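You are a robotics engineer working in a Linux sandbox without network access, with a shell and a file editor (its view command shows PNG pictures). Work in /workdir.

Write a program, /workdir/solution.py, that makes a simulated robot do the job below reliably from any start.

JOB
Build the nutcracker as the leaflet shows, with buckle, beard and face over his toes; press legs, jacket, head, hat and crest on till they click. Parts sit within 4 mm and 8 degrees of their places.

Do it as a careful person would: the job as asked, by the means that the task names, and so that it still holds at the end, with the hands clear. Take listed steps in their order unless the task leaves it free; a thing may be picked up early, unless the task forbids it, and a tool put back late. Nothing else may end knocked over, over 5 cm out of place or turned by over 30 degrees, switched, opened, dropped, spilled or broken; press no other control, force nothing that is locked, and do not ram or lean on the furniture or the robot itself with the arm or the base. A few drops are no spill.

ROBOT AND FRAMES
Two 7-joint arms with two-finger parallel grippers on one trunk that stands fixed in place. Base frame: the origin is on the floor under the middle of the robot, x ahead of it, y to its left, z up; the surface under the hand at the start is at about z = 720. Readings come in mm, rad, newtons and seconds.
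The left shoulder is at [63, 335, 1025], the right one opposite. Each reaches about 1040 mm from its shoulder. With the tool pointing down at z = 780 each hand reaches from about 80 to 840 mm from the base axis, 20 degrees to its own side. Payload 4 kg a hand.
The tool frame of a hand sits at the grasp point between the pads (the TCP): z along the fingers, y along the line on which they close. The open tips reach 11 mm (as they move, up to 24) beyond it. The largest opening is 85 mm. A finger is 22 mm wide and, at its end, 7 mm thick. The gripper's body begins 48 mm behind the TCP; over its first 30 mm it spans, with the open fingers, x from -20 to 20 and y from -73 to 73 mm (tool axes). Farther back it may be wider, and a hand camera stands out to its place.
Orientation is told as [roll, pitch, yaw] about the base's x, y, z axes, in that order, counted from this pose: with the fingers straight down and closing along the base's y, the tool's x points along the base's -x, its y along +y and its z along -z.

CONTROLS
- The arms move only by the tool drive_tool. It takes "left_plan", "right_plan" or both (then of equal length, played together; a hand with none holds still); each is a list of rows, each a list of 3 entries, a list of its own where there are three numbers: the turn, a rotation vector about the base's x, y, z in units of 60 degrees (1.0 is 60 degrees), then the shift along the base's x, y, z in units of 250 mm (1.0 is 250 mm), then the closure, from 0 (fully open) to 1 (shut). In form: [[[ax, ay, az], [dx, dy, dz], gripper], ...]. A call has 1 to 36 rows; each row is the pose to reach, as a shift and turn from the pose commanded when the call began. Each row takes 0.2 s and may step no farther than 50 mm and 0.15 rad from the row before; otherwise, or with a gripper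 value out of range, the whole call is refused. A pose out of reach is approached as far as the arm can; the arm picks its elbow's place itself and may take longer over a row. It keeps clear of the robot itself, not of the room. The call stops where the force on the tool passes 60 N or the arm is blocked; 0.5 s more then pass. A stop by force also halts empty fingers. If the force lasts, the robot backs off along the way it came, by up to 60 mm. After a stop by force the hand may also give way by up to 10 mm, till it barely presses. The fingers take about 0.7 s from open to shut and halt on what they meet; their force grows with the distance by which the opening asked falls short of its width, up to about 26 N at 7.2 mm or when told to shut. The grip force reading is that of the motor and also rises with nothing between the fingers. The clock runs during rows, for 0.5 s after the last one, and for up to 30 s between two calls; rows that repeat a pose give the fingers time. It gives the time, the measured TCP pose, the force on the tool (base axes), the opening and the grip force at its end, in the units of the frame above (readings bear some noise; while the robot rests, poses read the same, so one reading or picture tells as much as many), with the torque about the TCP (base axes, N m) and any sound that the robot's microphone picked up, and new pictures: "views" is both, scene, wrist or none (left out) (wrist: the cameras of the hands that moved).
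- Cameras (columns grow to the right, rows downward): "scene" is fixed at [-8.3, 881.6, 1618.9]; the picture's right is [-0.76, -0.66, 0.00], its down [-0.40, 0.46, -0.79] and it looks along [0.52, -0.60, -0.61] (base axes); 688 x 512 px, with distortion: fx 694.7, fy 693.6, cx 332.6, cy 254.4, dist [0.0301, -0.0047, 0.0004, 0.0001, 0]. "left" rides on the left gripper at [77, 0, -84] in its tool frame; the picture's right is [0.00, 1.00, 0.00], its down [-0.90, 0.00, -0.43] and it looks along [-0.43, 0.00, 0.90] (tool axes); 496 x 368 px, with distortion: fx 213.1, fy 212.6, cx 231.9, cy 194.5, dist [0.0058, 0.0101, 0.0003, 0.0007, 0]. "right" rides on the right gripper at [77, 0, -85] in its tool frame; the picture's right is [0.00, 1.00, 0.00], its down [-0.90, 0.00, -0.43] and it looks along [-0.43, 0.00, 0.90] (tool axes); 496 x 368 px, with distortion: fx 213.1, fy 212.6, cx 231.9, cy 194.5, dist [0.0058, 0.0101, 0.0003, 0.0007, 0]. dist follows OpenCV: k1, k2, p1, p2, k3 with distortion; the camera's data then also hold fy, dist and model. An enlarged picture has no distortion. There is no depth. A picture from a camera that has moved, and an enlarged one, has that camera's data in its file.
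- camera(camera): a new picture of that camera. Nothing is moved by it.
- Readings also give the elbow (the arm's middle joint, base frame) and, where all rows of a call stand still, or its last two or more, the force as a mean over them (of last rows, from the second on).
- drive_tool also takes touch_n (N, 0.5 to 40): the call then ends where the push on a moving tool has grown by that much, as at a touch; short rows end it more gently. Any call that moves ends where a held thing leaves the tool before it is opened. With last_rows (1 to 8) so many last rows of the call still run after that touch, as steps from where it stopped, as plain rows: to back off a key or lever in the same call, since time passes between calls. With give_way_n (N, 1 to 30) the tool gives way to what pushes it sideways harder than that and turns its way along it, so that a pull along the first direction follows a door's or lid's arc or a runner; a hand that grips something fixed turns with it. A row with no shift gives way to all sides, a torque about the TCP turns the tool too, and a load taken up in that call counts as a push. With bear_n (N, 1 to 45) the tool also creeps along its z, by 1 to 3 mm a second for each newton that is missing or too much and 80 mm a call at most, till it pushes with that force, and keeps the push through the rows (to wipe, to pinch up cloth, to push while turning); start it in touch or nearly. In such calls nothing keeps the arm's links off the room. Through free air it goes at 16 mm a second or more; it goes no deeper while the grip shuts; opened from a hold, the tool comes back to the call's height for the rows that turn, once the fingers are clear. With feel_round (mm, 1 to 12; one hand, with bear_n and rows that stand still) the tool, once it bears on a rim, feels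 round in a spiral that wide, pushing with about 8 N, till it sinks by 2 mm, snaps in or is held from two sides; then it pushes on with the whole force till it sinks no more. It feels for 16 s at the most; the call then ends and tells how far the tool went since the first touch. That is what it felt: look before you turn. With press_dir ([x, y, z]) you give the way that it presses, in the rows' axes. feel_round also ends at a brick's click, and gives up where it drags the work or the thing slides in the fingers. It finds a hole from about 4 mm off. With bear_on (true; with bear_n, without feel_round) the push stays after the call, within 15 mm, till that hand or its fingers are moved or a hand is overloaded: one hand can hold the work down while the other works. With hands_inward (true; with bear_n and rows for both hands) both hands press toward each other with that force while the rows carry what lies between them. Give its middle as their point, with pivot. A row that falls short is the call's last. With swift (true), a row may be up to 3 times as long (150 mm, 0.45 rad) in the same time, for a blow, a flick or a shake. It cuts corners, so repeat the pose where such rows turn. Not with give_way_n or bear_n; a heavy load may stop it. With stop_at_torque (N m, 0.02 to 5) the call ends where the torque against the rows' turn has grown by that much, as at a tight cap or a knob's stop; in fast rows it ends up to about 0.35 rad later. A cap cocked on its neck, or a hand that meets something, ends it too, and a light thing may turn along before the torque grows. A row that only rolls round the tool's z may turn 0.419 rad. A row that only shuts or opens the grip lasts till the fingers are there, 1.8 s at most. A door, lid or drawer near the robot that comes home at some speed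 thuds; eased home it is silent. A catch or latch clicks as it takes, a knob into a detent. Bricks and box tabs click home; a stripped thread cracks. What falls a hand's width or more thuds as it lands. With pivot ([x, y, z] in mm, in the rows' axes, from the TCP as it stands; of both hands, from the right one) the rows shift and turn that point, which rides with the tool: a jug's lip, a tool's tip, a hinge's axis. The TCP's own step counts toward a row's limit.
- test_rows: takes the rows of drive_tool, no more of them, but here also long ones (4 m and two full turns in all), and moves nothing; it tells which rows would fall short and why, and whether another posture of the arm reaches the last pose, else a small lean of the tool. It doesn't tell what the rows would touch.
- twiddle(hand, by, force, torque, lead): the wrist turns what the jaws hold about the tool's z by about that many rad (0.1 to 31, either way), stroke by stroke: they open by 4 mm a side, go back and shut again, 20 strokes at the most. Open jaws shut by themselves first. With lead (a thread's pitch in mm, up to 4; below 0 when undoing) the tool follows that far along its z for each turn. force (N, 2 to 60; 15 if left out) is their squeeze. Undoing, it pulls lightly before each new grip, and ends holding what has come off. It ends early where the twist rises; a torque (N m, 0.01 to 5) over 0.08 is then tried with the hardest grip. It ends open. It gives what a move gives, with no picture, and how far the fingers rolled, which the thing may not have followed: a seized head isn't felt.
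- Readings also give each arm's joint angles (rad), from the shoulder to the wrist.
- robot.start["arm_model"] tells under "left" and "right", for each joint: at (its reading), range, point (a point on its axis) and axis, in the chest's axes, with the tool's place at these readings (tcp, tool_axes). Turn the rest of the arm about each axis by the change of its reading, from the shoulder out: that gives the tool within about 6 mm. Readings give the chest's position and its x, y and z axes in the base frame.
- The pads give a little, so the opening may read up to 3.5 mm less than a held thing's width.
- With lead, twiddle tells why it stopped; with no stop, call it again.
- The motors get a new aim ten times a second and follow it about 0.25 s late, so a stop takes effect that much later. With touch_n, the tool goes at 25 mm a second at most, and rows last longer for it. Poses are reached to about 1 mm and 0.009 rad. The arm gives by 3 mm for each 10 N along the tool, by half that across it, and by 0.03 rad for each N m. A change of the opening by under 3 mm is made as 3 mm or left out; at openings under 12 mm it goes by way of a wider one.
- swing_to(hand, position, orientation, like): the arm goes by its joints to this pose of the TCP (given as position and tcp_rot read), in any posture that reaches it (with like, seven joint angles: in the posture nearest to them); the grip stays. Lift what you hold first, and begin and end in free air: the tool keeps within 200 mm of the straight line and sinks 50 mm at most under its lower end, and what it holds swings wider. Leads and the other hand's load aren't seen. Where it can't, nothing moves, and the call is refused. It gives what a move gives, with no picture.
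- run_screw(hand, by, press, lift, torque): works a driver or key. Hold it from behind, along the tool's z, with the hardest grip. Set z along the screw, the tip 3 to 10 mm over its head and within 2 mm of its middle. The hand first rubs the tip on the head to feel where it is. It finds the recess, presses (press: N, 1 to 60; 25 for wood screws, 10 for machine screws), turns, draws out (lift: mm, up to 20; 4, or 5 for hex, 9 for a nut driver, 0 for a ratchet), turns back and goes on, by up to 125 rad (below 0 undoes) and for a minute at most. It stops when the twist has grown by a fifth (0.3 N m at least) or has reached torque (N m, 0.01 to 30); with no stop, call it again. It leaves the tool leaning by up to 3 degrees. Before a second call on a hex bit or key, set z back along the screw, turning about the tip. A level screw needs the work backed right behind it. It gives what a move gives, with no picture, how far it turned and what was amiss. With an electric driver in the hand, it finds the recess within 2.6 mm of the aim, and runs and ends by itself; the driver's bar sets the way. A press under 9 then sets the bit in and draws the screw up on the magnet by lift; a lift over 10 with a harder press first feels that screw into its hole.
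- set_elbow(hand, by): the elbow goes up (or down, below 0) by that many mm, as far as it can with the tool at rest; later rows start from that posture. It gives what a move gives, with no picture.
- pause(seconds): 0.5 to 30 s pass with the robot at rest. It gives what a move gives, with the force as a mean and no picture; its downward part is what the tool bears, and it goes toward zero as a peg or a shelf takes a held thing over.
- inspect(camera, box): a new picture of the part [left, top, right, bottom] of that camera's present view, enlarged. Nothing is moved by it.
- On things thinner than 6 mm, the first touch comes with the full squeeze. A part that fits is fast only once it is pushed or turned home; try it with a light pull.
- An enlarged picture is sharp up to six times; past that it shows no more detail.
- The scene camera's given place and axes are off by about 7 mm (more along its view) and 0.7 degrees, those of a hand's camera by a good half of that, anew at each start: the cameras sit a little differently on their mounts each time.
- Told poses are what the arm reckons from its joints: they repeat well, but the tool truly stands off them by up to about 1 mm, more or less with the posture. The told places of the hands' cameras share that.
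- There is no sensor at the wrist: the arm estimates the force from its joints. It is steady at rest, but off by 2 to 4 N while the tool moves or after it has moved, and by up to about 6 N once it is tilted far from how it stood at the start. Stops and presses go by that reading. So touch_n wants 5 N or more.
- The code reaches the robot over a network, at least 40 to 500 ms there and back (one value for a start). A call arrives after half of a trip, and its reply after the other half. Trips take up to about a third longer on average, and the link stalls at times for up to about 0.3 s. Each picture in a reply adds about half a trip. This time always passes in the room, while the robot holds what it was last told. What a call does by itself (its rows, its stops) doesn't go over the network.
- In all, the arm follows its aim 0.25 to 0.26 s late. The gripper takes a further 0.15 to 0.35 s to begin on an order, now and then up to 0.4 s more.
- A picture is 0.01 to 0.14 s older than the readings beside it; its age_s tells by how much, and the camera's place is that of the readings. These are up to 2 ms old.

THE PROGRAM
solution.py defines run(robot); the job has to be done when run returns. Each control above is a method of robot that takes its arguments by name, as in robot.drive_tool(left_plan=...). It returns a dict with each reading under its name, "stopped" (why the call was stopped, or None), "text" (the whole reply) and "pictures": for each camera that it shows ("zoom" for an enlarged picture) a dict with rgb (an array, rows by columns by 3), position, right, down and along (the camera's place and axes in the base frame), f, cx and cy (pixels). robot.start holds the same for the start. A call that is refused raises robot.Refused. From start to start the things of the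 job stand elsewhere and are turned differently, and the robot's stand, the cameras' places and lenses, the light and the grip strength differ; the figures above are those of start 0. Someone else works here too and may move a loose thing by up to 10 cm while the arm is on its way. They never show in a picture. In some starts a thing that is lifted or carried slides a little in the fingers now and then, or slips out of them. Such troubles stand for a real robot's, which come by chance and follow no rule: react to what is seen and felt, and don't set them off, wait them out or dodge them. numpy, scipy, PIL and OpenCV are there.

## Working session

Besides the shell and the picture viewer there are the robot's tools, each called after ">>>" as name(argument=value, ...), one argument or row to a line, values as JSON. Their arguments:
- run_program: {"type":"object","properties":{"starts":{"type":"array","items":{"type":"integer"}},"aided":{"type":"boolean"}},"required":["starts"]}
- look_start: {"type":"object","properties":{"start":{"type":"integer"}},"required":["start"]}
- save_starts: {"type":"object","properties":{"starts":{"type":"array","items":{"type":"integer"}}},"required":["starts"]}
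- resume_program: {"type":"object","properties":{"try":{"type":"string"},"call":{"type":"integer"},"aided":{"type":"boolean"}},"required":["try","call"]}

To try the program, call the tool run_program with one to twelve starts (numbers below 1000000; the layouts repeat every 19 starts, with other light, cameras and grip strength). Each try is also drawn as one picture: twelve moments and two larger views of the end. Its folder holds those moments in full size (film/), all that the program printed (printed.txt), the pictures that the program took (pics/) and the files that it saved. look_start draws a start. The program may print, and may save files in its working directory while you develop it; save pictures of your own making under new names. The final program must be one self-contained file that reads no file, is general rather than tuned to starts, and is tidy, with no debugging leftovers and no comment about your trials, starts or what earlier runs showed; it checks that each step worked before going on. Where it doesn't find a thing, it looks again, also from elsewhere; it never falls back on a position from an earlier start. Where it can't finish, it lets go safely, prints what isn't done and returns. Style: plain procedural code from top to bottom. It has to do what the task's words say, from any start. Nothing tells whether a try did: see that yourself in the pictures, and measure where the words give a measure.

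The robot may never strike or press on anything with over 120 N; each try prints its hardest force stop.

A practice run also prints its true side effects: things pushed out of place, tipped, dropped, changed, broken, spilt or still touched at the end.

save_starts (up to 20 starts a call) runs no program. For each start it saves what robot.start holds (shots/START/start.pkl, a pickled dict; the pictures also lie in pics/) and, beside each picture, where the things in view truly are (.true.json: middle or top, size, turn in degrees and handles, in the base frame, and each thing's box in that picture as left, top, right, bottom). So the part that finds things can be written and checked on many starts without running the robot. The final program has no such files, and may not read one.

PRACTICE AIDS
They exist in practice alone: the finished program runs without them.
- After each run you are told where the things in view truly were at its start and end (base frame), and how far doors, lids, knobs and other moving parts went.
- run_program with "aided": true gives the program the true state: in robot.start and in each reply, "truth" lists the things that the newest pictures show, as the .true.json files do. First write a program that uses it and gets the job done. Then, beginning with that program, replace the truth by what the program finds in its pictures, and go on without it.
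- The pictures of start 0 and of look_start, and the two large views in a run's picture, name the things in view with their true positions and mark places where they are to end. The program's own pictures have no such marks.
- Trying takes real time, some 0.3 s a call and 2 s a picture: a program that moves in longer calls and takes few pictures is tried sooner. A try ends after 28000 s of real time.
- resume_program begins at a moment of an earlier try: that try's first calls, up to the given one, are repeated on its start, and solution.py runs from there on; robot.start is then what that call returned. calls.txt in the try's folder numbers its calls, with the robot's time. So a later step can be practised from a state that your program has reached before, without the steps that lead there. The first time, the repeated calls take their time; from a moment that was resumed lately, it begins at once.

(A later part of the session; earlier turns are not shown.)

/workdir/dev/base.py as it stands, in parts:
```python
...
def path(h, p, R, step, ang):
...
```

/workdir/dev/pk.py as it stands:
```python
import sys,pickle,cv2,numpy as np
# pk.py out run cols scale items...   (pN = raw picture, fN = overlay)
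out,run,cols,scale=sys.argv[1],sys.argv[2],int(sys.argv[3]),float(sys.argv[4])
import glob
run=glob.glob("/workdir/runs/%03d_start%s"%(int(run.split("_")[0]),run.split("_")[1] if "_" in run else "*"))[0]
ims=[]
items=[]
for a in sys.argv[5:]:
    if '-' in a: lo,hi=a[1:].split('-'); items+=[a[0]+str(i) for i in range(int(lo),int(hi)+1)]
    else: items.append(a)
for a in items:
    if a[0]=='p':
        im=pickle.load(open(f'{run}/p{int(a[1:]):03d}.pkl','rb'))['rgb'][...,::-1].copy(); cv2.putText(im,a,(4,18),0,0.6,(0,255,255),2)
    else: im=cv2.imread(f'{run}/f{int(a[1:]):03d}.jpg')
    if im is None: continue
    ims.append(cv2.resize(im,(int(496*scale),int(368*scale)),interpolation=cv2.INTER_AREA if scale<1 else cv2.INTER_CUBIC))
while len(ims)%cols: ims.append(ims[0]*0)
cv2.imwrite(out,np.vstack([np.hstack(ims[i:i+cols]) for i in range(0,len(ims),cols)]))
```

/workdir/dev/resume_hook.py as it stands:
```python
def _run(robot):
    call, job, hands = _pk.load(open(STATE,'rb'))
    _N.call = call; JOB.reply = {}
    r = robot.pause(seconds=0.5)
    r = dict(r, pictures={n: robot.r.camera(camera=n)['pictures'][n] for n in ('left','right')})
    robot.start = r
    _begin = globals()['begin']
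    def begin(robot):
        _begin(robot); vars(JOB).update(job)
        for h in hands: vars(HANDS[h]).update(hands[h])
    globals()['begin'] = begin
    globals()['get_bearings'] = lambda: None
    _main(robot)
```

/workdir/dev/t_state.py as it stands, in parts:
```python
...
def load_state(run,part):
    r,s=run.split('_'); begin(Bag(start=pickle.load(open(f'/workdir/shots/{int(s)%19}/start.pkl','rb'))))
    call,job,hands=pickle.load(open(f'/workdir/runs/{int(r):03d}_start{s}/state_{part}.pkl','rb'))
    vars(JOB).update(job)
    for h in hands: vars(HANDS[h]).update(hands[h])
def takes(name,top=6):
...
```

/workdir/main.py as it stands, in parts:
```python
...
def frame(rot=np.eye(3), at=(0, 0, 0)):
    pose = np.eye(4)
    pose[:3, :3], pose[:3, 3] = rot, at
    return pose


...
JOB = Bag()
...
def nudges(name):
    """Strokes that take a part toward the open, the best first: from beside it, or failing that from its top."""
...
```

```bash
cd /workdir && cat dev/t_state.py && cat dev/hk.sh && cat /tmp/one.py; cat dev/hook_drop.py; ls runs/044_start311 | tail -30
```

```text
import sys,pickle,time,warnings; warnings.simplefilter('ignore'); sys.path.insert(0,'/workdir'); sys.path.insert(0,'/workdir/dev')
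import main as M
from main import *
SPARE=14
np.set_printoptions(precision=1,suppress=True,linewidth=200)
def load_state(run,part):
    r,s=run.split('_'); begin(Bag(start=pickle.load(open(f'/workdir/shots/{int(s)%19}/start.pkl','rb'))))
    call,job,hands=pickle.load(open(f'/workdir/runs/{int(r):03d}_start{s}/state_{part}.pkl','rb'))
    vars(JOB).update(job)
    for h in hands: vars(HANDS[h]).update(hands[h])
def takes(name,top=6):
    g=grips_of(kind_of(name)); cloud=obstacles(name); rows=[]
    for hand in HANDS.values():
        for st in turned_copies(name,JOB.poses[name]):
            P=st@g.pose; e=effort(hand,P)
            for i in np.flatnonzero(np.isfinite(e)):
                if above_table(P[i],hand_boxes(g.width[i]))<1.3: continue
                room=min(clearance(hand,np.array([P[i],shift(25*UP)@P[i]]),g.width[i],cloud).min(),clearance(hand,np.array([P[i]@shift(0,0,-f) for f in (0,30,60)]),min(85,g.width[i]+SPARE),cloud).min())
                rb=min(box_distance(np.array([P[i]@shift(0,0,-f) for f in (0,30,60)]+[shift(25*UP)@P[i]]),hand_boxes(min(85,g.width[i]+SPARE)),cloud.points))
                rows.append((rb,room,hand.name,g.width[i],g.dislike[i],g.lean[i],e[i],posture(hand,P[i]).stretch,P[i][:3,2],P[i][:3,1]))
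    rows.sort(key=lambda r:-r[0]); print(name,len(g.pose),'grips',len(rows),'reachable',sum(r[1]>1 for r in rows),'free')
    for r in rows[:top]: print('  box %.1f room %.1f %s w%.0f dis%.1f lean%d eff%.1f str%.0f'%r[:8],(r[8]*100).round(),(r[9]*100).round())
def why(name,pose,gap):
    out=[]
    for other in JOB.poses:
        if other==name: continue
        pts=np.float32(apply(JOB.poses[other],model_of(other).skin))
        for k,b in enumerate(hand_boxes(gap)):
            d=box_distance(pose[None],b[None],pts)[0]
            if d<9: out.append(f'{other}/b{k}:{d:.1f}')
    return out
#!/bin/sh
# usage: dev/hk.sh 020_start15 staff [extra.py]
cd /workdir
(echo "STATE='/workdir/runs/$1/state_$2.pkl'"; cat dev/resume_hook.py; [ -n "$3" ] && cat $3) > dev/hook.py
python3 -c "import pickle,sys;sys.path.insert(0,'.');import main;print('call',pickle.load(open('runs/$1/state_$2.pkl','rb'))[0])"
_fp = fit_part
def fit_part(name):
    if name in JOB.placed: return
    JOB.fallen.add(name)
    _fp(name)
    raise GiveUp('one part only')
_rng = np.random.default_rng(int(_N.robot.start['pictures']['left']['rgb'].sum()))
_todo = {name: _rng.uniform(20, 480) for name in STEPS if _rng.random() < 0.3}
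_over = {name: _rng.uniform(-7, 7, 3) * [1, 1, 0] + [0, 0, 4] for name in STEPS if _rng.random() < 0.15}
_drive = drive
_N.fake = None
def _drop(hand, poses):
    _log('DROP', hand.load, _d(tool(hand) @ hand.hold))
    hand.opening = min(85, hand.width + 12); _drive(hand, poses); _drive(hand, [tool(hand)] * 2)
    _N.fake = hand
def drive(hand, poses, **options):
    poses = list(poses)
    if hand.load in _todo and not {'touch_n', 'bear_n'} & set(options) and still_held(hand):
        steps = np.cumsum(norm(np.diff([tool(hand)[:3, 3]] + [p[:3, 3] for p in poses], axis=0)))
        if steps[-1] > _todo[hand.load]:
            i = int(np.searchsorted(steps, _todo.pop(hand.load)))
            if i: _drive(hand, poses[:i], **options)
            _drop(hand, poses[i:i + 2])
            return False
        _todo[hand.load] -= steps[-1]
    return _drive(hand, poses, **options)
_holds_steady = holds_steady
def holds_steady(hand):
    if hand.load in _over and still_held(hand) and any(apart(tool(hand) @ hand.hold, shift(hover(hand.load) * UP) @ JOB.poses['plinth'] @ p)[0] < 5 for p in free_places(hand.load)):
        slide(hand, shift(_over.pop(hand.load)) @ tool(hand))
        _drop(hand, [tool(hand)])
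    return _holds_steady(hand)
_still_held = still_held
def still_held(hand):
    return _still_held(hand) and _N.fake is not hand
_lose = lose
def lose(hand):
    _N.fake = None
    return _lose(hand)
t064.pkl
t065.pkl
t066.pkl
t067.pkl
t068.pkl
t069.pkl
t070.pkl
t071.pkl
t072.pkl
t073.pkl
t074.pkl
t075.pkl
t076.pkl
t077.pkl
t078.pkl
t079.pkl
t080.pkl
t081.pkl
t082.pkl
t083.pkl
t084.pkl
t085.pkl
t086.pkl
t087.pkl
t088.pkl
t089.pkl
t090.pkl
t091.pkl
t092.pkl
t093.pkl
```

```bash
cd /workdir && cat src/d_look.py
```

```text
# ---------------------------------------------------------------- looking for things

SURE, LIKELY = 0.75, 0.62
ALIKE = {'leg': 1, 'hat': 1, 'crest': 1, 'staff': 1, 'skirt': 90}       # degrees after which a part looks the same
ROLL_STEP = {'leg': 360, 'hat': 360, 'crest': 360, 'staff': 360, 'skirt': 30, 'jacket': 22.5, 'head': 15, 'arm': 45}
TELLTALE = {'plinth': ('green', 30), 'leg': ('gold', 6), 'skirt': ('red', 15), 'belt': ('gold', 4), 'jacket': ('red', 20),
            'arm': ('red', 9), 'head': ('skin', 13), 'hat': ('blue', 15), 'crest': ('gold', 6),
            'staff': ('gold', 7)}       # a colour and the size of its patch
HANG = 3       # degrees by which an arm hangs inward
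ON_BOARD = {'leg 1': shift(60, -85, 21), 'leg 2': shift(60, -25, 21), 'belt': shift(-45, 5, 21),
            'staff': shift(-40, -55, 5), 'arm 1': shift(33.3, 75, 110) @ turn('y', HANG),
            'arm 2': shift(-33.3, 75, 110) @ turn('z', 180) @ turn('y', HANG)}
LOOSE = ['hat', 'jacket', 'skirt', 'head', 'crest']


def blockers(hand, pose, point, radius, without):
    """The solids of the hand, its load and the other things that could stand between its camera and the point."""
    gap = reading(hand, 'finger_gap')
    normals = np.repeat(np.eye(3), 2, 0) * np.tile([-1, 1], 3)[:, None]
    solids = [np.c_[normals, box * np.tile([-1, 1], 3)] for box in hand_boxes(gap)[:5]]
    solids = moved_solids(solids, pose) + moved_solids(solids[:3], pose @ np.diag([1, -1, 1, 1]))
    eye = apply(pose, hand.mount[:3, 3])
    line = np.linspace(eye, point, 30)
    for name, where in JOB.poses.items():
        model, where = model_of(name), pose @ hand.hold if name == hand.load else where
        if name not in without and norm(line - apply(where, model.middle)).min() < model.radius + radius:
            solids += moved_solids(model.solids, where)
    return solids


def snap(hand, points=None, margin=0, without=()):
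    """A picture from the hand's camera, enlarged to the points and so many mm round them."""
    lens = hand.lens
    lens.pose = tool(hand) @ hand.mount @ hand.eye_error
    middle = half = lens.size / 2
    if points is not None:
        pixels, local = project(lens, points)
        extent = np.ptp(pixels, axis=0) + 2 * margin * lens.f / max(local[:, 2].min(), 50)
        half = half * np.clip(max(extent / lens.size), 1 / 6, 1)
        middle = np.clip((pixels.min(0) + pixels.max(0)) / 2, half, lens.size - half)
    reply = JOB.robot.inspect(camera=hand.name, box=np.r_[middle - half, middle + half].round().astype(int).tolist())
    view = view_of(reply['pictures']['zoom'], hand.eye_error, hand.gain)
    if points is not None:
        view.blockers = blockers(hand, tool(hand), points.mean(0), norm(np.ptp(points, axis=0)) / 2, without)
    return view


def ray(view, pixels):
    return np.concatenate([(pixels - view.centre) / view.f, np.ones_like(pixels[..., :1])], -1) @ view.pose[:3, :3].T


def at_height(view, pixels, height):
    rays = ray(view, pixels)
    return view.pose[:3, 3] + rays * (height - view.pose[2, 3]) / np.minimum(rays[..., 2:], -1e-3)


def support(name, point):
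    """The height of what a loose thing would rest on at this point."""
    for base, half, height in (('board', (85, 115), 21), ('plinth', (65, 47), 24)):
        if name in STEPS and base in JOB.poses:
            if (np.abs(apply(inverse(JOB.poses[base]), point)[:2]) < half).all():
                return JOB.table + height
    return JOB.table


def resting_poses(name):
    """Every way in which the thing can rest on the plane z = 0 about the origin."""
    kind = kind_of(name)
    step = 5 if kind in ('board', 'plinth', 'staff') else 10
    standing = [] if kind in ('arm', 'staff') else [0] if ALIKE.get(kind) == 1 else range(0, ALIKE.get(kind, 360), step)
    rolls = np.arange(0, 360 if kind != 'skirt' else 90, ROLL_STEP[kind]) if kind in ROLL_STEP else []
    lies = [pose for roll in rolls for pose in lying(kind, roll)[:1 + (name in JOB.fallen)]]
    return ([turn('z', yaw) for yaw in standing]
            + [turn('z', yaw) @ pose for pose in lies for yaw in range(0, 360, step if len(lies) < 4 else 15)])


def leaning_poses(name):
    """The thing about the origin, tipped every way, with its lowest point on the plane z = 0."""
    kind, model = kind_of(name), model_of(name)
    step = {'staff': 6, 'leg': 10}.get(kind, 15)
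    poses = [turn('z', yaw) @ turn('y', pitch) @ turn('z', roll) @ shift(-model.middle * UP)
             for pitch in range(step, 150, step) for yaw in np.arange(0, 360, step / np.sin(np.radians(pitch)))
             for roll in np.arange(0, ALIKE.get(kind, 360), ROLL_STEP.get(kind, 30))]
    return [shift(-apply(pose, model.corners)[:, 2].min() * UP) @ pose for pose in poses]


def or_leaning(name, view, fit, floor=None):
    """This fit or, where a fallen part matches the picture clearly better so, one in which it leans on something."""
    model = model_of(name)
    if name in JOB.fallen and 0.4 < fit.quality < 0.85:
        pixel = project(view, apply(fit.pose, model.middle * UP))[0]
        floor = floor or min(support(name, corner) for corner in apply(fit.pose, model.corners[::7]))
        hubs = [(pose, apply(pose, model.middle * UP)) for pose in leaning_poses(name)]
        guesses = [shift(at_height(view, pixel, floor + hub[2]) - hub) @ pose for pose, hub in hubs]
        guesses = [pose for pose, _ in best_shifts(model, view, guesses, (12, 12, 0), 2)[:100]]
        other = locate(model, view, guesses, (0, 0, 0), 2, (8, 8, 5, 8, 8, 8), np.eye(3), tries=7, keep=10)
        fit = other if other.quality > fit.quality + 0.08 else fit
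    return fit


def mistaken(name, pose):
    """Whether a part at this pose would be inside another thing, which must have been taken for it."""
    model = model_of(name)
    return name in JOB.fallen and inside(solids_besides(name), apply(pose, model.skin[::5] - 2 * model.normal[::5])).mean() > 0.4


def in_sight(view, model, pose):
    """How far a fit can be trusted for the share of the thing that is in the picture and not covered, from 0 to 1."""
    points = apply(pose, model.skin[::5])
    shown = in_picture(view, points)
    return ramp(shown.mean(), 0, 0.8) * ramp(np.mean(shown & ~hidden(view.blockers, points, view.pose[:3, 3])), 0.1, 0.6)


def faceless(name, eye):
    """Whether this is the head and an eye at this point of its frame sees only hair, which doesn't tell its turn."""
    return name == 'head' and unit(eye - 25 * UP)[1] > 0.25


def faced(pose, view):
    """The head at about this pose, turned about its axis as its face or the lack of it tells; and whether the face shows."""
    angles = np.arange(0, 360, 3)
    face, whole = [np.array([evidence(model, pose @ turn('z', angle), view) for angle in angles]) for model in (FACE, MODELS['head'])]
    scores = ranking(face, 0.5, 0.25)
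    best = (scores + 0.4 * ranking(whole)).argmax()
    shows = scores[best] > 0.07
    if 5 < angles[best] < 355 and (shows or scores[0] < -0.05):
        pose = refine(MODELS['head'], pose @ turn('z', angles[best]), view, np.eye(3), np.array([1.5, 1.5, 0.5, 1, 1, 1]), 2)
    return pose, shows


def turned_like(old, pose, step):
    """The pose, turned about its z by whole steps of so many degrees till it is nearest to the old one."""
    offset = old[:3, :3].T @ pose[:3, :3]
    angle = np.degrees(np.arctan2(offset[0, 1] - offset[1, 0], offset[0, 0] + offset[1, 1]))
    return pose @ turn('z', step * round(angle / step))


def nearest_alike(name, pose, old, view):
    """Of the poses in which the part looks the same in this view, the one turned least from the old one."""
    pose, shows = faced(pose, view) if name == 'head' else (pose, False)
    blind = not shows and faceless(name, apply(inverse(old), view.pose[:3, 3]))
    return turned_like(old, pose, 1 if blind else ALIKE.get(kind_of(name), 360))


def about(point, rotation):
    return shift(point) @ rotation @ shift(-point)


def rest_slack(name):
    lean = {'arm': 2.5, 'staff': 1.5, 'leg': 0.6}.get(kind_of(name), 0.3)
    return 5, 5, 1.0 if lean > 1 else 0.3, lean, lean, 8


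def patches(name, view):
    """Pixels at which the thing's telltale colour stands out on the table, the strongest first."""
    colour, size = TELLTALE[kind_of(name)]
    pixels = np.float32(np.dstack(np.meshgrid(*map(np.arange, view.size))))
    ground = at_height(view, pixels, JOB.table + 20)
    weight = np.float32((np.abs(ground[..., :2] - [735, 50]) < [255, 750]).all(-1))
    for other, pose in sorted(JOB.poses.items(), key=lambda item: item[0] != 'board'):
        if other not in (name, 'plinth') and all(other != hand.load for hand in HANDS.values()):
            outline, local = project(view, apply(pose, model_of(other).corners))
            if local[:, 2].min() > 20:
                hull = cv2.convexHull(np.int32(outline.round()))
                fade = (0.4 if colour in ('gold', 'skin') else 1) if other == 'board' else 0
                cv2.fillConvexPoly(weight, hull, fade)
                cv2.polylines(weight, [hull], True, fade, 5)
    spread = size / pixel_size(view, at_height(view, view.centre, JOB.table))
    like = view.like[..., COLOURS.index(colour)] * (ramp(view.rgb.max(2), 70, 170) if colour in ('gold', 'skin') else 1)
    strength = cv2.GaussianBlur(like * weight, (0, 0), spread) - cv2.GaussianBlur(like * (weight > 0), (0, 0), 3 * spread)
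    peaks = np.argwhere((strength == maximum_filter(strength, int(4 * spread) + 3)) & (strength > 0.03))
    return np.float64(sorted(peaks, key=lambda peak: -strength[tuple(peak)])).reshape(-1, 2)[:6, ::-1]


def leads(name, model, view):
    """The poses of the thing that best agree with a wide picture, each with its rough score."""
    rests = resting_poses(name)
    if kind_of(name) not in TELLTALE:
        spots = np.array([[750, y, JOB.table] for y in range(-600, 601, 200)])
        return [best_shifts(model, view, [shift(spot) @ pose for pose in rests], (200, 110, 0), 10)[0]
                for spot in spots[in_picture(view, spots)]]
    colour, size = TELLTALE[kind_of(name)]
    rests = rests[::1 + len(rests) // 150]
    marks = [apply(pose, model_of(name).skin[model_of(name).colour == COLOURS.index(colour)].mean(0)) for pose in rests]
    found = []
    for pixel in patches(name, view):
        floor = support(name, at_height(view, pixel, JOB.table + 30))
        guesses = [shift(at_height(view, pixel, floor + mark[2]) - mark) @ pose for pose, mark in zip(rests, marks)]
        found.append(best_shifts(model, view, guesses, (10 + size, 10 + size, 0), 2 + size / 10)[0])
    return found


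def find_leaflet(views):
    """Looks for the front of the leaflet's foot, a long bright outline on the table. Tells whether it stands out."""
    ground = np.mgrid[500:1000:3, -700:700:3, :1].T[0] + JOB.table * UP
    rises = np.zeros((3, *ground.shape[:2]))
    for view in views:
        shade = np.log(sample(view.rgb, project(view, ground)[0]).max(-1) + 10)
        by_y, by_x = np.gradient(np.where(in_picture(view, ground), shade, np.nan))
        rises = np.fmax(rises, ramp(np.array([by_x, by_y, -by_y]), 0.02, 0.12))
    rises = [cv2.blur(cv2.dilate(rise, np.ones((2, 2))), (3, 3)) for rise in rises]
    rims = [np.linspace(*ends) for ends in (((-210, 0, 0), (210, 0, 0), 140), ((210, 0, 0), (210, 70, 0), 35),
                                            ((-210, 0, 0), (-210, 70, 0), 35))]
    options = []
    for yaw in range(-120, -59):
        met = 0
        for rise, rim in zip(rises, rims):
            kernel = np.zeros((151, 151))
            np.add.at(kernel, tuple(np.int32(apply(turn('z', yaw), rim) / 3 + 75.5).T[1::-1]), 1 / 210)
            met = met + cv2.filter2D(rise, -1, kernel, borderType=cv2.BORDER_CONSTANT)
        options.append((met.max(), yaw, met.argmax()))
    met, yaw, index = max(options)
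    if met > 0.7:
        set_pose('leaflet', shift(ground.reshape(-1, 3)[index]) @ turn('z', yaw))
    return met > 0.7


def find(name, overviews):
    """Looks closely at the best leads in these (hand, picture) pairs. Tells whether the thing is there."""
    if name == 'leaflet':
        return find_leaflet([view for _, view in overviews])
    riders = riders_of(name)
    model, rests = with_riders(name, riders), resting_poses(name)
    ranked = sorted(((score, pose, hand) for hand, view in overviews for pose, score in leads(name, model, view)),
                    key=lambda lead: -lead[0])
    if name in riders_of('board'):
        ranked = [(2, JOB.poses[name], hand) for hand, view in overviews if in_picture(view, JOB.poses[name][:3, 3])] + ranked
    best, size = Bag(quality=0), model_of(name).radius
    for score, pose, hand in ranked[:4]:
        if best.quality > SURE and score < 0.9 * ranked[0][0]:
            break
        view = snap(hand, apply(pose, model.corners), 15 + size / 5, without=[name, *riders])
        hub = model_of(name).middle * UP
        under = shift(*apply(pose, hub)[:2], support(name, apply(pose, hub)))
        guesses = [pose] + [under @ rest for rest in rests if size < 100]
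        slack = np.maximum(rest_slack(name) if size < 100 else (10, 10, 2, 0.3, 0.3, 8), hand.doubt * np.eye(6)[2])
        fit = locate(model, view, guesses, (8 + size / 10, 8 + size / 10, 0), 1 + size / 40, slack, tries=6)
        fit = or_leaning(name, view, fit)
        fit.pose = faced(fit.pose, view)[0] if name == 'head' else fit.pose
        fit.quality *= in_sight(view, model, fit.pose) * (not mistaken(name, fit.pose))
        best = max(best, fit, key=lambda option: option.quality)
    if best.quality > LIKELY:
        set_pose(name, best.pose)
    return best.quality > LIKELY


def with_riders(name, riders):
    """One model of a thing and all that sits on it."""
    return merged([(model_of(name), np.eye(4))] + [(model_of(rider), place) for rider, place in riders.items()])


def overview(hand, y, x=575, tilt=28):
    """A wide picture of the table from above its near edge, or None where the hand can't get there."""
    pose = shift(x, y, 1025) @ turn('y', -tilt) @ turn('z', 180) @ DOWN
    if hand.load is None:
        hand.opening = 85
    if clearance(hand, pose[None], 85, obstacles(hand.load), hand.load is not None)[0] > 15 and travel(hand, pose):
        return snap(hand)


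def search_for(name):
    """Looks for the thing all over the table, from one place after another."""
    last = JOB.poses.get(name, np.eye(4))[1, 3]
    stands = [(hand, y * hand.side, x, tilt) for hand in HANDS.values()
              for y, x, tilt in ((300, 575, 28), (80, 540, 30), (440, 650, 28), (200, 650, 18))]
    for hand, y, x, tilt in sorted(stands, key=lambda stand: abs(stand[1] - last) + 2 * stand[2] + 300 * bool(stand[0].load)):
        view = overview(hand, y, x, tilt)
        if view and name in riders_of('board'):
            find('board', [(hand, view)])
        if view and find(name, [(hand, view)]):
            return
    raise GiveUp(f'the {name} is nowhere to be seen')


def balance(hand, view):
    """Takes the camera's colour cast from the grey of the table."""
    spots = np.mgrid[580:900:8, -500:600:8, :1].reshape(3, -1).T + JOB.table * UP
    colours = sample(view.rgb, project(view, spots[in_picture(view, spots)])[0])
    grey = colours[(np.ptp(colours, axis=1) < 0.3 * colours.max(1)) & (colours.max(1) > 30)]
    hand.gain = np.median(grey / grey.mean(1, keepdims=True), axis=0) ** 0.85
    view.like = likeness(view.rgb / hand.gain)


def survey(names):
    views = [(hand, overview(hand, 300 * hand.side)) for hand in HANDS.values()]
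    views = [(hand, view) for hand, view in views if view]
    for hand, view in views:
        balance(hand, view)
    for name in names:
        if not find(name, views):
            search_for(name)
            return survey(names[names.index(name) + 1:])


def viewpoints(hand, point, distance):
    """Tool poses whose camera has the point at this distance, clear of the fingers."""
    out = point - hand.shoulder
    outward = np.degrees(np.arctan2(out[1], out[0]))
    spot = apply(hand.mount, distance * unit(np.array([0, -0.12, 1])))
    return np.array([shift(point) @ turn('z', outward + side) @ turn('y', -tilt) @ turn('z', roll) @ DOWN @ shift(-spot)
                     for side, tilt in [(0, 0), (0, 20), (0, 40), (-50, 25), (50, 25), (-30, 45), (30, 45)]
                     for roll in range(0, 360, 20)])


def solve_eye(hand, shots, marks):
    """Fits the camera's true seat on the hand, and the plinth's place, to where its marks were seen."""
    start = JOB.poses['plinth']

    def unpack(x):
        return frame(spin(x[3:6] / 500), x[:3]), start @ frame(spin(x[9] / 100 * UP), x[6:9])

    def misses(x):
        eye_error, plinth = unpack(x)
        out = [x[:6] / 5, [plinth[2, 3] - JOB.table]]
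        for view, pixels in shots:
            view.pose = view.told @ eye_error
            seen, local = project(view, apply(plinth, marks))
            out.append(((seen - pixels) * local[:, 2:] / view.f / 0.3).ravel())
        return np.concatenate(out)

    result = least_squares(misses, np.zeros(10), loss='soft_l1')
    hand.eye_error, plinth = unpack(result.x)
    set_pose('plinth', plinth)
    return np.abs(result.fun[7:]).mean() * 0.3


def calibrate(hand):
    """Measures how the camera truly sits on the hand, from pictures of the plinth taken from different sides."""
    model = MODELS['plinth']
    marks = np.array([[x, y, 23] for x in (-65, 65) for y in (-47, 47)] + [[0, 0, 36]])
    shots, tried = [], []
    for distance in (250, 200, 260, 190, 230, 210, 250, 200, 240, 220, 200, 250):
        plinth = JOB.poses['plinth']
        centre = apply(plinth, 24 * UP)
        poses = viewpoints(hand, centre, distance)
        looks = unit(centre - (poses @ hand.mount)[:, :3, 3])
        cost = effort(hand, poses) + 4 * ramp(-looks[:, 2], 0.8, 0.6)
        for earlier, look in tried:
            cost += 2 * ramp(np.sum(poses[:, :3, :3] * earlier[:3, :3], (1, 2)), 1.5, 3) + ramp(looks @ look, 0.75, 1)
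        cost += 0.2 * ramp(np.sum(poses[:, :3, :3] * tool(hand)[:3, :3], (1, 2)), 3, -1)
        cost[(clearance(hand, poses, 85, obstacles()) < 30) | (above_table(poses, hand_boxes(85)) < 100)] = np.inf
        best = cost.argmin()
        tried.append((poses[best], looks[best]))
        if np.isinf(cost[best]) or not travel(hand, poses[best]):
            continue
        view = snap(hand, apply(plinth, model.corners), 16, without=['plinth'])
        guesses = [plinth @ turn('z', yaw) for yaw in (0, -4, 4, 180)]
        fit = locate(model, view, guesses, (15, 15, 9), 3, (10, 10, 10, 2, 2, 5), np.eye(3))
        if fit.quality < LIKELY:
            search_for('plinth')
            shots = []
            continue
        if apart(fit.pose, plinth)[1] > 90:
            set_pose('plinth', guesses[-1])
            shots = []
        pose = refine(model, fit.pose, view, np.eye(3), np.array([10, 10, 10, 3, 3, 3]), 1)
        shots.append((view, project(view, apply(pose, marks))[0]))
        if solve_eye(hand, shots, marks) > 0.7:
            shots = shots[-1:]
            solve_eye(hand, shots, marks)
        if len(shots) == 5:
            hand.doubt = 0
            return JOB.poses['plinth'][2, 3]
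    raise GiveUp(f'the {hand.name} camera could not be measured in')


def stand_to_see(hand, name, pose, sides):
    """Takes the camera to where it sees a part at this pose from about one of these sides. Tells whether it got there."""
    middle = model_of(name).middle
    poses = viewpoints(hand, apply(pose, middle), 170 + 1.2 * model_of(name).radius)
    eyes = unit(apply(inverse(pose), (poses @ hand.mount)[:, :3, 3]) - middle)
    astray = norm(eyes[:, None] - unit(np.array(sides, float))).min(1)
    cost = effort(hand, poses) + 3 * astray + 0.3 * ramp(np.sum(poses[:, :3, :3] * tool(hand)[:3, :3], (1, 2)), 3, -1)
    cost[(clearance(hand, poses, hand.opening, obstacles()) < 25) | (astray > 0.9)] = np.inf
    return any(np.isfinite(cost[i]) and travel(hand, poses[i]) for i in np.argsort(cost)[:6])


def simplest_fit(model, view, axes, *trials):
    """Of several searches, each given as (guesses, span, slack), the first that explains the picture about as well as any."""
    best = Bag(quality=-1)
    for guesses, span, slack in trials:
        if best.quality < 0.86:
            fit = locate(model, view, guesses, span, 1.5, slack, axes, keep=len(trials[0][0]))
            best = fit if fit.quality > best.quality + 0.06 else best
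    return best


def look_at_board(hand):
    model, old = MODELS['board'], JOB.poses['board']
    view = snap(hand, apply(old, model.corners), 15, without=['board'])
    guesses = [old @ turn('z', yaw) for yaw in (0, -3, 3)]
    fit = locate(model, view, guesses, (12, 12, 0), 1.5, (6, 6, 0.3, 0.15, 0.15, 3), keep=3)
    if fit.quality > LIKELY:
        set_pose('board', fit.pose)


def look_at_part(hand, name, thorough):
    """Measures a resting part from where the hand stands. Tells whether it is about where it was thought to be.

    The thin staff tells little of how far off it is, so the board is measured in its stead while it stands there.
    """
    model, old = model_of(name), JOB.poses[name]
    socketed = name == 'staff' and name in riders_of('board')
    if socketed and thorough:
        look_at_board(hand)
    middle = apply(old, model.middle * UP)
    span = 12 if thorough else 6
    view = snap(hand, apply(old, model.corners), span + 3, without=[name])
    guesses = [about(middle, turn('z', yaw)) @ old for yaw in (0, -6, 6)]
    fit = locate(model, view, guesses, (span, span, 0), 1.5, rest_slack(name))
    if thorough and (name in LOOSE + ['belt'] or old[2, 2] < 0.7 or fit.quality < SURE):
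        under = shift(middle[0], middle[1], support(name, middle))
        others = [under @ pose for pose in resting_poses(name) if (pose[2, 2] > 0.7) == (old[2, 2] > 0.7) or fit.quality < SURE]
        fit = or_leaning(name, view, locate(model, view, guesses + others, (span, span, 0), 2, rest_slack(name), tries=6))
    if fit.quality < LIKELY or mistaken(name, fit.pose):
        return False
    JOB.poses[name] = nearest_alike(name, JOB.poses[name] if socketed and fit.pose[2, 2] > 0.7 else fit.pose, old, view)
    return True


def look_on_figure(hand, name, place):
    """Tells whether a part that fell over this place has stayed there, in it or on top of what carries it."""
    model, depth = model_of(name), STEPS[name][2]
    JOB.poses[name] = shift(depth * UP) @ place
    stand_to_see(hand, name, place, [(0.7, -1, 1.5), (-0.7, -1, 1.5)])
    view = snap(hand, apply(place, model.corners), 30, without=[name])
    halfway = shift(depth / 2 * UP) @ place
    guesses = [halfway] + [shift(halfway[:3, 3]) @ pose for pose in resting_poses(name)]
    fit = locate(model, view, guesses, (18, 18, depth / 2 + 2), 2.5, (5, 5, 3, 5, 5, 8), np.eye(3), tries=6)
    fit = or_leaning(name, view, fit, place[2, 3])
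    JOB.poses[name] = nearest_alike(name, fit.pose, place, view)
    return fit.quality * in_sight(view, model, fit.pose) > LIKELY + 0.05 and not mistaken(name, fit.pose)


def look_at_load(hand, lean=0):
    """Measures how the part sits in the fingers. Tells whether it could be made out there.

    It may be as it was, or have slid down or swung about the pads, or have shifted in any way. The staff would look
    the same after that, so it is left to the touch.
    """
    if hand.load == 'staff' or not still_held(hand):
        return still_held(hand)
    name, now = hand.load, tool(hand)
    model, old, axes = model_of(name), now @ hand.hold, now[:3, :3]
    view = snap(hand, apply(old, model.corners), 12, without=[name])
    pads = now @ shift(0, 0, tip(reading(hand, 'finger_gap')) - 12)
    sinking = unit(axes[:, 1] * axes[2, 1] - UP)

    def swung(axis, degrees):
        return pads @ turn(axis, degrees) @ inverse(pads)

    steady = [swung('x', -lean * share) @ old for share in ((1, 0.8, 0.55, 0.3, 0) if lean else (0,))]
    slid = [shift(far * sinking) @ swung('y', swing) @ pose for pose in steady[::2]
            for far in (0, 2, 4, 6, 8, 11, 14, 18, -3, -6) for swing in sorted(range(-32, 33, 4), key=abs)]
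    shifted = [swung('y', swing) @ swung(axis, degrees) @ old for swing in range(-40, 41, 10)
               for axis in 'xz' for degrees in (-20, -10, 0, 10, 20)]
    shifted += [old @ turn('z', roll) for roll in (-20, -12, -6, 6, 12, 20)]
    slack = (1, 0.7, 1, 2, 2, 1) if lean else (0.5, 0.5, 0.4, 0.5, 0.4, 0.7)
    best = simplest_fit(model, view, axes, (steady, (0, 0, 0), slack),
                        (slid, (0, 0, 0), (1, 0.7, 1.2, 2 if lean else 1, 2.5, 1)), (shifted, (12, 3, 12), (4, 2, 4, 5, 6, 5)))
    if best.quality > LIKELY:
        hand.hold = inverse(now) @ nearest_alike(name, best.pose, old, view)
    return best.quality > LIKELY


def look_at_tip(hand, expected):
    """Where the tip of the held staff rests on the plinth, looked for in front of and behind the expected point."""
    away = unit((expected - apply(tool(hand), hand.mount[:3, 3])) * [1, 1, 0])
    axes = np.c_[away, np.cross(UP, away), UP]
    view = snap(hand, np.array([expected - 22 * away, expected + 22 * away]), 6, without=['staff', 'plinth'])
    fit = locate(MODELS['tip'], view, [frame(axes, expected)], (16, 1.5, 0), 0.5, (2, 1, 0.01, 0.1, 0.1, 0.1), axes)
    return fit.pose[:3, 3] if fit.quality > 0.55 else expected


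def look_at_place(hand, name, wanted):
    """Measures a part that has been put on, from elsewhere too if it seems amiss. Gives its pose, how much too high
    it is and whether it is near enough to the wanted pose; None if it isn't seen there."""
    model, hangs, miss = model_of(name), kind_of(name) == 'arm', None
    sides = [(0.4, 1, 0.7), (0.4, -1, 0.7), (1, 0, 0.7)] if hangs else [(0.7, -1, 0.9), (-0.7, -1, 0.9)]
    middle = shift(0, 0, min(model.middle[2], 40))
    JOB.poses[name] = wanted
    for look in range(3):
        if look or hangs:
            stand_to_see(hand, name, wanted, sides)
        view = snap(hand, apply(wanted, model.corners), 12, without=[name])
        fit = simplest_fit(model, view, np.eye(3), ([wanted], (0, 0, 0), (1.2, 1.2, 1.2, 1, 1, 2)),
                           ([shift(4 * UP) @ wanted], (4.5, 4.5, 7.5), (3, 3, 2, 2, 2, 4)))
        if fit.quality > LIKELY:
            pose = nearest_alike(name, fit.pose, wanted, view)
            off, askew = apart(pose @ middle, wanted @ middle)
            miss = Bag(pose=pose, high=(pose @ middle - wanted @ middle)[2, 3], right=off < 3.5 and askew < 7)
            if miss.right:
                break
        JOB.shunned.append((hand, tool(hand)))
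    return miss


def still_held(hand):
    return reading(hand, 'finger_gap') > 4
```

```bash
cd /workdir && cat dev/wrap.py | head -120; for r in 308 309 311; do echo == $r; tail -25 runs/044_start$r/log.txt | grep -v -E '\] ?\.[lr] [0-9]+ \[' | cut -c1-200; done
```

```text
# ================= development only: logging =================
import pickle as _pk, time as _tm, os as _os, sys as _sys
np.set_printoptions(precision=1, suppress=True, linewidth=200)
_N = Bag(call=0, pic=0, fit=0, depth=0, t0=_tm.process_time())
def _d(T):
    if T[2, 2] > 0.7: r = Rot.from_matrix(T[:3, :3]).as_euler('xyz', degrees=True)
    else: r = Rot.from_matrix(T[:3, :3]).as_euler('ZYZ', degrees=True)
    return f"{T[:3, 3]}{'' if T[2, 2] > 0.7 else 'zyz'}{r}"
def _log(*a): print(f"[{_N.call} t{JOB.reply.get('time', 0):.0f} c{_tm.process_time() - _N.t0:.0f}]" + ' ' * _N.depth, *a, flush=True)
class _Rec:
    def __init__(self, robot): self.r = robot; self.start = robot.start; self.Refused = robot.Refused
    def __getattr__(self, k):
        def call(**kw):
            _N.call += 1
            try: r = getattr(self.r, k)(**kw)
            except self.Refused as e:
                _log('REFUSED', k, e); raise
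            if k == 'inspect':
                _N.pic += 1
                _pk.dump(r['pictures']['zoom'], open(f'p{_N.pic:03d}.pkl', 'wb'))
                _N.truth = r.get('truth')
                if _N.truth is not None: _pk.dump(r['truth'], open(f't{_N.pic:03d}.pkl', 'wb'))
            elif k == 'test_rows':
                if 'every row is in reach' not in r['text']: _log('test:', r['text'][:260].replace('\n', ' / '))
            else:
                h = kw.get('hand') or ('right' if 'right_plan' in kw else 'left')
                ex = [l for l in r['text'].split('\n') if l and not l.startswith(('left_', 'right_', 'chest', 'time', 'left joints', 'right joints', 'truth'))]
                o = {a: b for a, b in kw.items() if 'plan' not in a and a not in ('press_dir', 'swift')}
                _log('.', k[:5], h[0], len(kw.get(h + '_plan', [])), o or '', np.array(r[h + '_position']), 'F', np.array(r[h + '_force']), 'gap', r[h + '_finger_gap'], 'j', np.array(r[h + '_joint angles']), ex or '')
            return r
        return call
def _trace(name, show):
    f = globals()[name]
    def g(*a, **k):
        if show is None: _log('>', name, *[x.name if hasattr(x, 'side') else x for x in a if isinstance(x, (str, bool, int, float)) or hasattr(x, 'side')])
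        _N.depth += 1
        try: r = f(*a, **k)
        finally: _N.depth -= 1
        if show is not None: _log('=', name, show(r, *a, **k))
        elif r is not None: _log('<', name, r)
        return r
    globals()[name] = g
def _overlay(model, pose, view):
    im = (255 * (view.rgb / 255) ** 0.8).astype(np.uint8)
    for u, v in project(view, apply(pose, visible(model, pose, view, 900).edge))[0]: cv2.circle(im, (int(u + .5), int(v + .5)), 0, (0, 255, 0), 1)
    return im
_WORD = dict(leaflet='leaflet', board='board', plinth='plinth', leg='leg', skirt='skirt', belt='belt', jacket='jacket', arm='arm', head='head', hat='tall hat', crest='crest', staff='staff')
def _err(kind, pose):
    kind = kind.rstrip('+')
    if not getattr(_N, 'truth', None) or kind not in _WORD: return ''
    c = apply(pose, MODELS[kind].middle)
    ts = [t for t in _N.truth if t['name'].endswith(_WORD[kind])]
    if not ts: return 'ERR unseen'
    t = min(ts, key=lambda t: norm(c - t['centre']))
    yaw = (np.degrees(np.arctan2(pose[1, 0], pose[0, 0])) - t['yaw'] + 180) % 360 - 180
    step = ALIKE.get(kind, 360); yaw = (yaw + step / 2) % step - step / 2
    return f"ERR {c - t['centre']} yaw {yaw:.0f} tilt {np.degrees(np.arccos(pose[2, 2].clip(-1, 1))):.0f}/{t['tilt']}"
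def _show_locate(r, model, view, guesses, *a, **k):
    _N.fit += 1; e = evidence(model, r.pose, view)
    kind = getattr(model, 'tag', None) or next((n for n, m in MODELS.items() if m is model), 'figure')
    im = _overlay(model, r.pose, view); cv2.putText(im, f'{_N.fit} p{_N.pic} {kind} {r.quality:.2f}', (4, 18), 0, 0.6, (255, 255, 0), 2)
    cv2.imwrite(f'f{_N.fit:03d}.jpg', im[..., ::-1])
    _pk.dump((kind, dict(JOB.placed), _N.pic, view.pose, view.blockers, view.gain if hasattr(view, 'gain') else None, guesses, a, k, r), open(f'f{_N.fit:03d}.pkl', 'wb'))
    return f'f{_N.fit} p{_N.pic} {kind} q{r.quality:.2f} e{e[0] / e[1]:.2f} c{e[2] / e[3]:.2f} n{len(guesses)} {_d(r.pose)} {_err(kind, r.pose)}'
_with_riders = with_riders
def with_riders(name, riders):
    m = _with_riders(name, riders); m.tag = name + '+'; return m
_view_of = view_of
def view_of(picture, eye_error, gain):
    v = _view_of(picture, eye_error, gain); v.gain = gain; return v
_trace('locate', _show_locate)
_trace('solve_eye', lambda r, hand, shots, marks: f"{len(shots)} res {r:.2f} eye {hand.eye_error[:3, 3]} {np.degrees(rotvec(hand.eye_error[:3, :3])).round(2).tolist()} plinth {_d(JOB.poses['plinth'])}")
_trace('plan', lambda r, name, goals, holder=None: r and f"{name} {r.hand.name} w{r.width:.1f} lean{r.lean} tilt {np.degrees(np.arccos(-(r.start@r.grip)[2, 2].clip(-1, 1))):.0f} at {(r.start@r.grip)[:3, 3]} goal {r.goal} end {_d(r.end)}")
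_trace('look_at_load', lambda r, hand, lean=0: f"{r} hold {_d(DOWN @ hand.hold)}")
_trace('look_at_tip', lambda r, hand, e: f'p{_N.pic} {r} exp {e} d {r - e}')
_trace('measure_figure', lambda r, *a: r is not None and _d(r))
_trace('look_at_place', lambda r, *a: r and f'{_d(r.pose)} high {r.high:.1f} right {r.right}')
_trace('travel', lambda r, hand, goal, *a, **k: f"{r} {hand.name}")
for _n in 'fit_part take set_down put_on lose search_for find calibrate park make_sure look_at_part push_down put_aside holds_steady nudge_clear look_on_figure'.split(): _trace(_n, None)
_fit_part = fit_part
def fit_part(name):
    if name in JOB.placed: return
    _pk.dump((_N.call, {k: v for k, v in vars(JOB).items() if k not in ('robot', 'reply', 'grips', 'shunned')}, {h: {k: v for k, v in vars(x).items() if k != 'lens'} for h, x in HANDS.items()}), open(f"state_{name.replace(' ', '')}.pkl", 'wb'))
    return _fit_part(name)
_run = _main = run
def run(robot):
    _stdout = _sys.stdout; _N.robot = robot
    _sys.stdout = open('log.txt', 'w')
    try:
        if _os.path.exists('/workdir/dev/hook.py'):
            exec(open('/workdir/dev/hook.py').read(), globals())
        _run(_Rec(robot))
    finally:
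        _sys.stdout.close(); _sys.stdout = _stdout
        print(''.join(l for l in open('log.txt') if not l.startswith('['))[-600:])
== 308
[298 t591 c127]     = locate f100 p93 belt+ q0.22 e0.09 c0.90 n37 [523.4 257.7 720.3][  0.   -0.  -80.6] ERR [-214.7  141.5  -16.2] yaw 170 tilt 0/141
[299 t591 c127]     = locate f101 p94 belt+ q0.28 e0.14 c0.79 n37 [498.  324.6 720.3][ 0.  -0.  90.1] ERR [-237.9  208.6  -16.2] yaw -19 tilt 0/141
[299 t591 c127]    < find False
[301 t591 c127]     . drive l 4  [ 650.   200.3 1025. ] F [-1.8 -0.9  1.2] gap 85.3 j [ 0.8  0.7  1.1  1.3 -0.7  1.2  0.2] 
[301 t596 c127]    = travel True left
[302 t596 c127]    > find belt
[303 t596 c127]     = locate f102 p96 belt+ q0.57 e0.41 c0.93 n37 [738.1 117.3 744.3][  0.   0. -68.] ERR [0.  0.8 7.8] yaw -177 tilt 0/141
[303 t596 c131]     = locate f103 p96 belt q0.72 e0.60 c0.94 n100 [736.5 116.3 734.7][-27.5  17.7 -65.8] ERR [ 1.6 -0.6 -2.2] yaw -175 tilt 32/141
[304 t596 c131]     = locate f104 p97 belt+ q0.43 e0.25 c0.93 n37 [554.5 370.6 720.3][   0.   -0. -138.] ERR [-183.2  255.5  -16.2] yaw 113 tilt 0/141
[304 t596 c134]     = locate f105 p97 belt q0.34 e0.18 c0.84 n100 [547.6 355.3 735. ][-18.4  30.2 -91.4] ERR [-188.8  236.5   -2.2] yaw 160 tilt 35/141
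[304 t596 c134]    < find True
[304 t596 c134]  < nudge_clear True
[304 t596 c134]  = plan None
[304 t596 c134]  > nudge_clear belt
[304 t596 c135]  < nudge_clear False
[304 t596 c135]  = plan None
[304 t596 c135]  > nudge_clear belt
[304 t596 c137]  < nudge_clear False
Stopped: no grip takes the belt to its place. Not done: belt, jacket, arm 1, arm 2, head, hat, crest, staff.
[304 t596 c137] > park left
[306 t596 c137]   . drive l 9  [ 430.2  599.9 1000.1] F [0.  0.1 1.1] gap 85.3 j [ 0.   0.5  1.1  1.6 -0.5  1.3  1.1] 
[306 t611 c137]  = travel True left
[306 t611 c137] > park right
[308 t611 c137]   . drive r 3  [ 430.4 -599.8 1000.1] F [ 1.8  0.2 -0.2] gap 85.3 j [-1.2  0.5 -0.8  1.6  0.3  1.2  0.4] 
[308 t613 c137]  = travel True right
== 309
[447 t907 c282]   . pause l 0 {'seconds': 2} [788.  291.9 857.4] F [-0.6  1.   0.8] gap 0.0 j [ 0.5  1.2  1.3  0.9 -0.9  1.3 -2.1] 
[447 t910 c282]   > look_at_part left arm 1 True
[448 t910 c282]    = locate f176 p138 arm q0.27 e0.28 c0.26 n3 [829.  312.5 734.1]zyz[-38.5 108.1  89.7] ERR [-3.  17.3 15. ] yaw 7 tilt 108/89
[448 t910 c283]    = locate f177 p138 arm q0.43 e0.42 c0.45 n195 [835.  307.7 729.8]zyz[-44.9  89.9 -88.1] ERR [ 4.1 16.4 -0.2] yaw -180 tilt 90/89
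[448 t910 c286]    = locate f178 p138 arm q0.76 e0.74 c0.79 n100 [834.4 295.8 741.1]zyz[-45.   88.8   0.4] ERR [ 3.7  4.5 10.4] yaw -71 tilt 89/89
[448 t910 c286]   < look_at_part True
[448 t910 c286]  < nudge_clear True
[448 t910 c290]  = plan None
[448 t910 c295]  = plan arm 1 left w21.2 lean0 tilt 13 at [821.3 308.8 753.6] goal None end [564.7 -17.5 739.3]zyz[-150.   88.    0.]
[448 t910 c295]  > take arm 1
[450 t910 c295]    . drive l 12  [806.1 314.8 856.8] F [ 0.  -0.1 -1.2] gap 29.9 j [-0.2  1.2 -0.8  0.6  0.7  1.3 -0. ] 
[451 t928 c295]    . drive l 6  [809.7 319.6 816.9] F [ 0.3  0.7 -2. ] gap 29.9 j [-0.2  1.3 -0.9  0.6  0.8  1.3  0.6] 
[451 t930 c295]   = travel True left
[451 t930 c295]   > look_at_part left arm 1 True
[452 t930 c295]    = locate f179 p139 arm q0.83 e0.80 c0.86 n3 [836.9 295.1 741.5]zyz[-44.9  90.4   1.3] ERR [ 6.1  3.8 11.8] yaw 19 tilt 90/89
[452 t930 c296]    = locate f180 p139 arm q0.93 e0.92 c0.95 n195 [831.3 290.  734.6]zyz[-45.   88.3  91.8] ERR [ 0.5 -1.2  3.5] yaw 0 tilt 88/89
[452 t930 c296]   < look_at_part True
[452 t930 c298]  = plan None
Stopped: no grip takes the arm 1 to its place. Not done: arm 1, arm 2, head, hat, crest, staff.
[452 t930 c298] > park left
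[454 t930 c298]   . drive l 13  [ 430.3  599.6 1000.5] F [ 0.  -0.7 -0.5] gap 29.9 j [-1.3  0.6 -1.1  1.6  0.5  1.2  0.2] 
[454 t937 c298]  = travel True left
[454 t937 c298] > park right
[456 t937 c298]   . drive r 3  [ 429.9 -600.5  999.5] F [-0.9 -2.1 -0.9] gap 81.6 j [-1.1  0.4 -0.6  1.6  0.2  1.2  0.4] 
[456 t939 c298]  = travel True right
== 311
[306 t429 c96]   . pause l 0 {'seconds': 2} [ 755.5  335.8 1022.5] F [ 1.  -0.2 -2.3] gap 85.2 j [ 0.3  1.   0.6  0.4 -0.2  1.6  1.5] 
[306 t432 c96]   > look_at_part left arm 2 True
[307 t432 c96]    = locate f104 p91 arm q0.22 e0.39 c0.09 n3 [772.  382.8 830. ][-1.2  2.1 74.5] ERR [ 17.3 251.4  65. ] yaw -120 tilt 2/89
[307 t432 c97]    = locate f105 p91 arm q0.54 e0.36 c0.99 n195 [770.  353.4 760.1]zyz[-98.4  87.1 -40.2] ERR [ 20.1 258.1  28.4] yaw -20 tilt 87/89
[307 t432 c100]    = locate f106 p91 arm q0.52 e0.37 c0.87 n100 [749.2 359.6 744. ]zyz[-117.2  129.1   84.2] ERR [  6.6 253.8  36.1] yaw 141 tilt 129/89
[307 t432 c100]   < look_at_part False
[307 t432 c100]   > search_for arm 2
[309 t432 c100]     . drive l 8  [ 574.8  299.3 1025. ] F [-0.7 -2.1  1.2] gap 85.2 j [ 0.8  0.3  1.   1.8 -0.4  0.7  0.3] 
[309 t438 c100]    = travel True left
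[310 t438 c100]    > find arm 2
[311 t438 c101]     = locate f107 p93 arm 2+ q0.90 e0.87 c0.95 n193 [744.5 164.2 732.1]zyz[104.5  90.8  92.5] 
[311 t438 c101]    < find True
[311 t438 c103]  = plan None
[311 t438 c103]  > nudge_clear arm 2
[311 t438 c110]  < nudge_clear False
[311 t438 c111]  = plan None
[311 t438 c111]  > nudge_clear arm 2
[311 t438 c118]  < nudge_clear False
Stopped: no grip takes the arm 2 to its place. Not done: arm 2, head, hat, crest, staff.
[311 t438 c118] > park left
[313 t438 c118]   . drive l 7  [ 430.   600.6 1000. ] F [ 0.1 -0.7  0.6] gap 85.2 j [-0.   0.5  1.   1.6 -0.5  1.2  1.1] 
[313 t459 c118]  = travel True left
[313 t459 c118] > park right
[315 t459 c118]   . drive r 3  [ 430.2 -600.   999.9] F [ 0.2  1.2 -0.8] gap 81.2 j [-0.6  0.3  0.1  1.6 -0.1  1.1  0.7] 
[315 t460 c118]  = travel True right
```

```bash
cd /workdir && python3 dev/pk.py /tmp/a.png 44_311 2 1.0 p92 p93 && cat > /tmp/n.py <<'E'
import sys; sys.path.insert(0,'/workdir/dev')
from t_state import *
load_state('44_311','arm2')
for n,p in JOB.poses.items(): print(n,p[:3,3],round(np.degrees(np.arctan2(p[1,0],p[0,0]))))
JOB.poses['arm 2']=frame(Rot.from_euler('ZYZ',[104.5,90.8,92.5],degrees=True).as_matrix(),np.array([744.5,164.2,732.1]))
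takes('arm 2')
for o in nudges('arm 2'): print(o)
E
python3 /tmp/n.py
```

```text
leaflet [770.   14.  720.1] -89
board [690.5 373.2 717.6] -106
leg 1 [673.7 121.3 743.5] -64
leg 2 [661.1 147.4 743.5] -64
belt [667.4 134.3 839.5] -64
staff [649.  427.1 722.6] -106
arm 1 [653.1 163.8 908.5] 116
arm 2 [771.9 384.  827.6] 74
plinth [667.4 134.3 719.5] -64
hat [ 777.4 -299.2  720.1] 2
jacket [667.4 134.3 850.5] -64
skirt [667.4 134.3 811.5] -64
head [ 699.5 -467.3  720.1] 22
crest [ 763.7 -382.3  729. ] -101
arm 2 2652 grips 71 reachable 0 free
  box -5.9 room -5.9 right w20 dis3.1 lean0 eff1.2 str728 [  9.  45. -89.] [-94. -25. -22.]
  box -6.3 room -5.4 left w19 dis3.1 lean0 eff0.3 str637 [ 17. -78. -60.] [-97. -25.   4.]
  box -6.5 room -6.5 right w19 dis3.1 lean0 eff1.3 str727 [  0.  65. -76.] [94. 25. 22.]
  box -6.5 room -6.5 right w19 dis3.8 lean0 eff1.2 str726 [  9.  45. -89.] [-94. -25. -22.]
  box -6.5 room -6.5 right w19 dis3.1 lean0 eff1.3 str727 [  0.  65. -76.] [-94. -25. -22.]
  box -6.7 room -6.7 left w20 dis2.8 lean0 eff0.4 str696 [ 16.  24. -96.] [-94. -25. -22.]
(array([746.8,  73.9, 732.6]), array([ 0., 55.,  0.]), True)
(array([734.9, 183.8, 732.6]), array([ 14.2, -53.1,   0. ]), True)
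(array([764. ,  75.3, 732.6]), array([-14.2,  53.1,   0. ]), True)
(array([731.6,  83.1, 732.6]), array([14.2, 53.1,  0. ]), True)
(array([746.8, 136.7, 742.7]), array([ 0., 45.,  0.]), False)
(array([746. , 142.6, 742.7]), array([ 11.6, -43.5,   0. ]), False)
(array([747.5, 136.8, 742.7]), array([-11.6,  43.5,   0. ]), False)
(array([746. , 136.8, 742.7]), array([11.6, 43.5,  0. ]), False)
```

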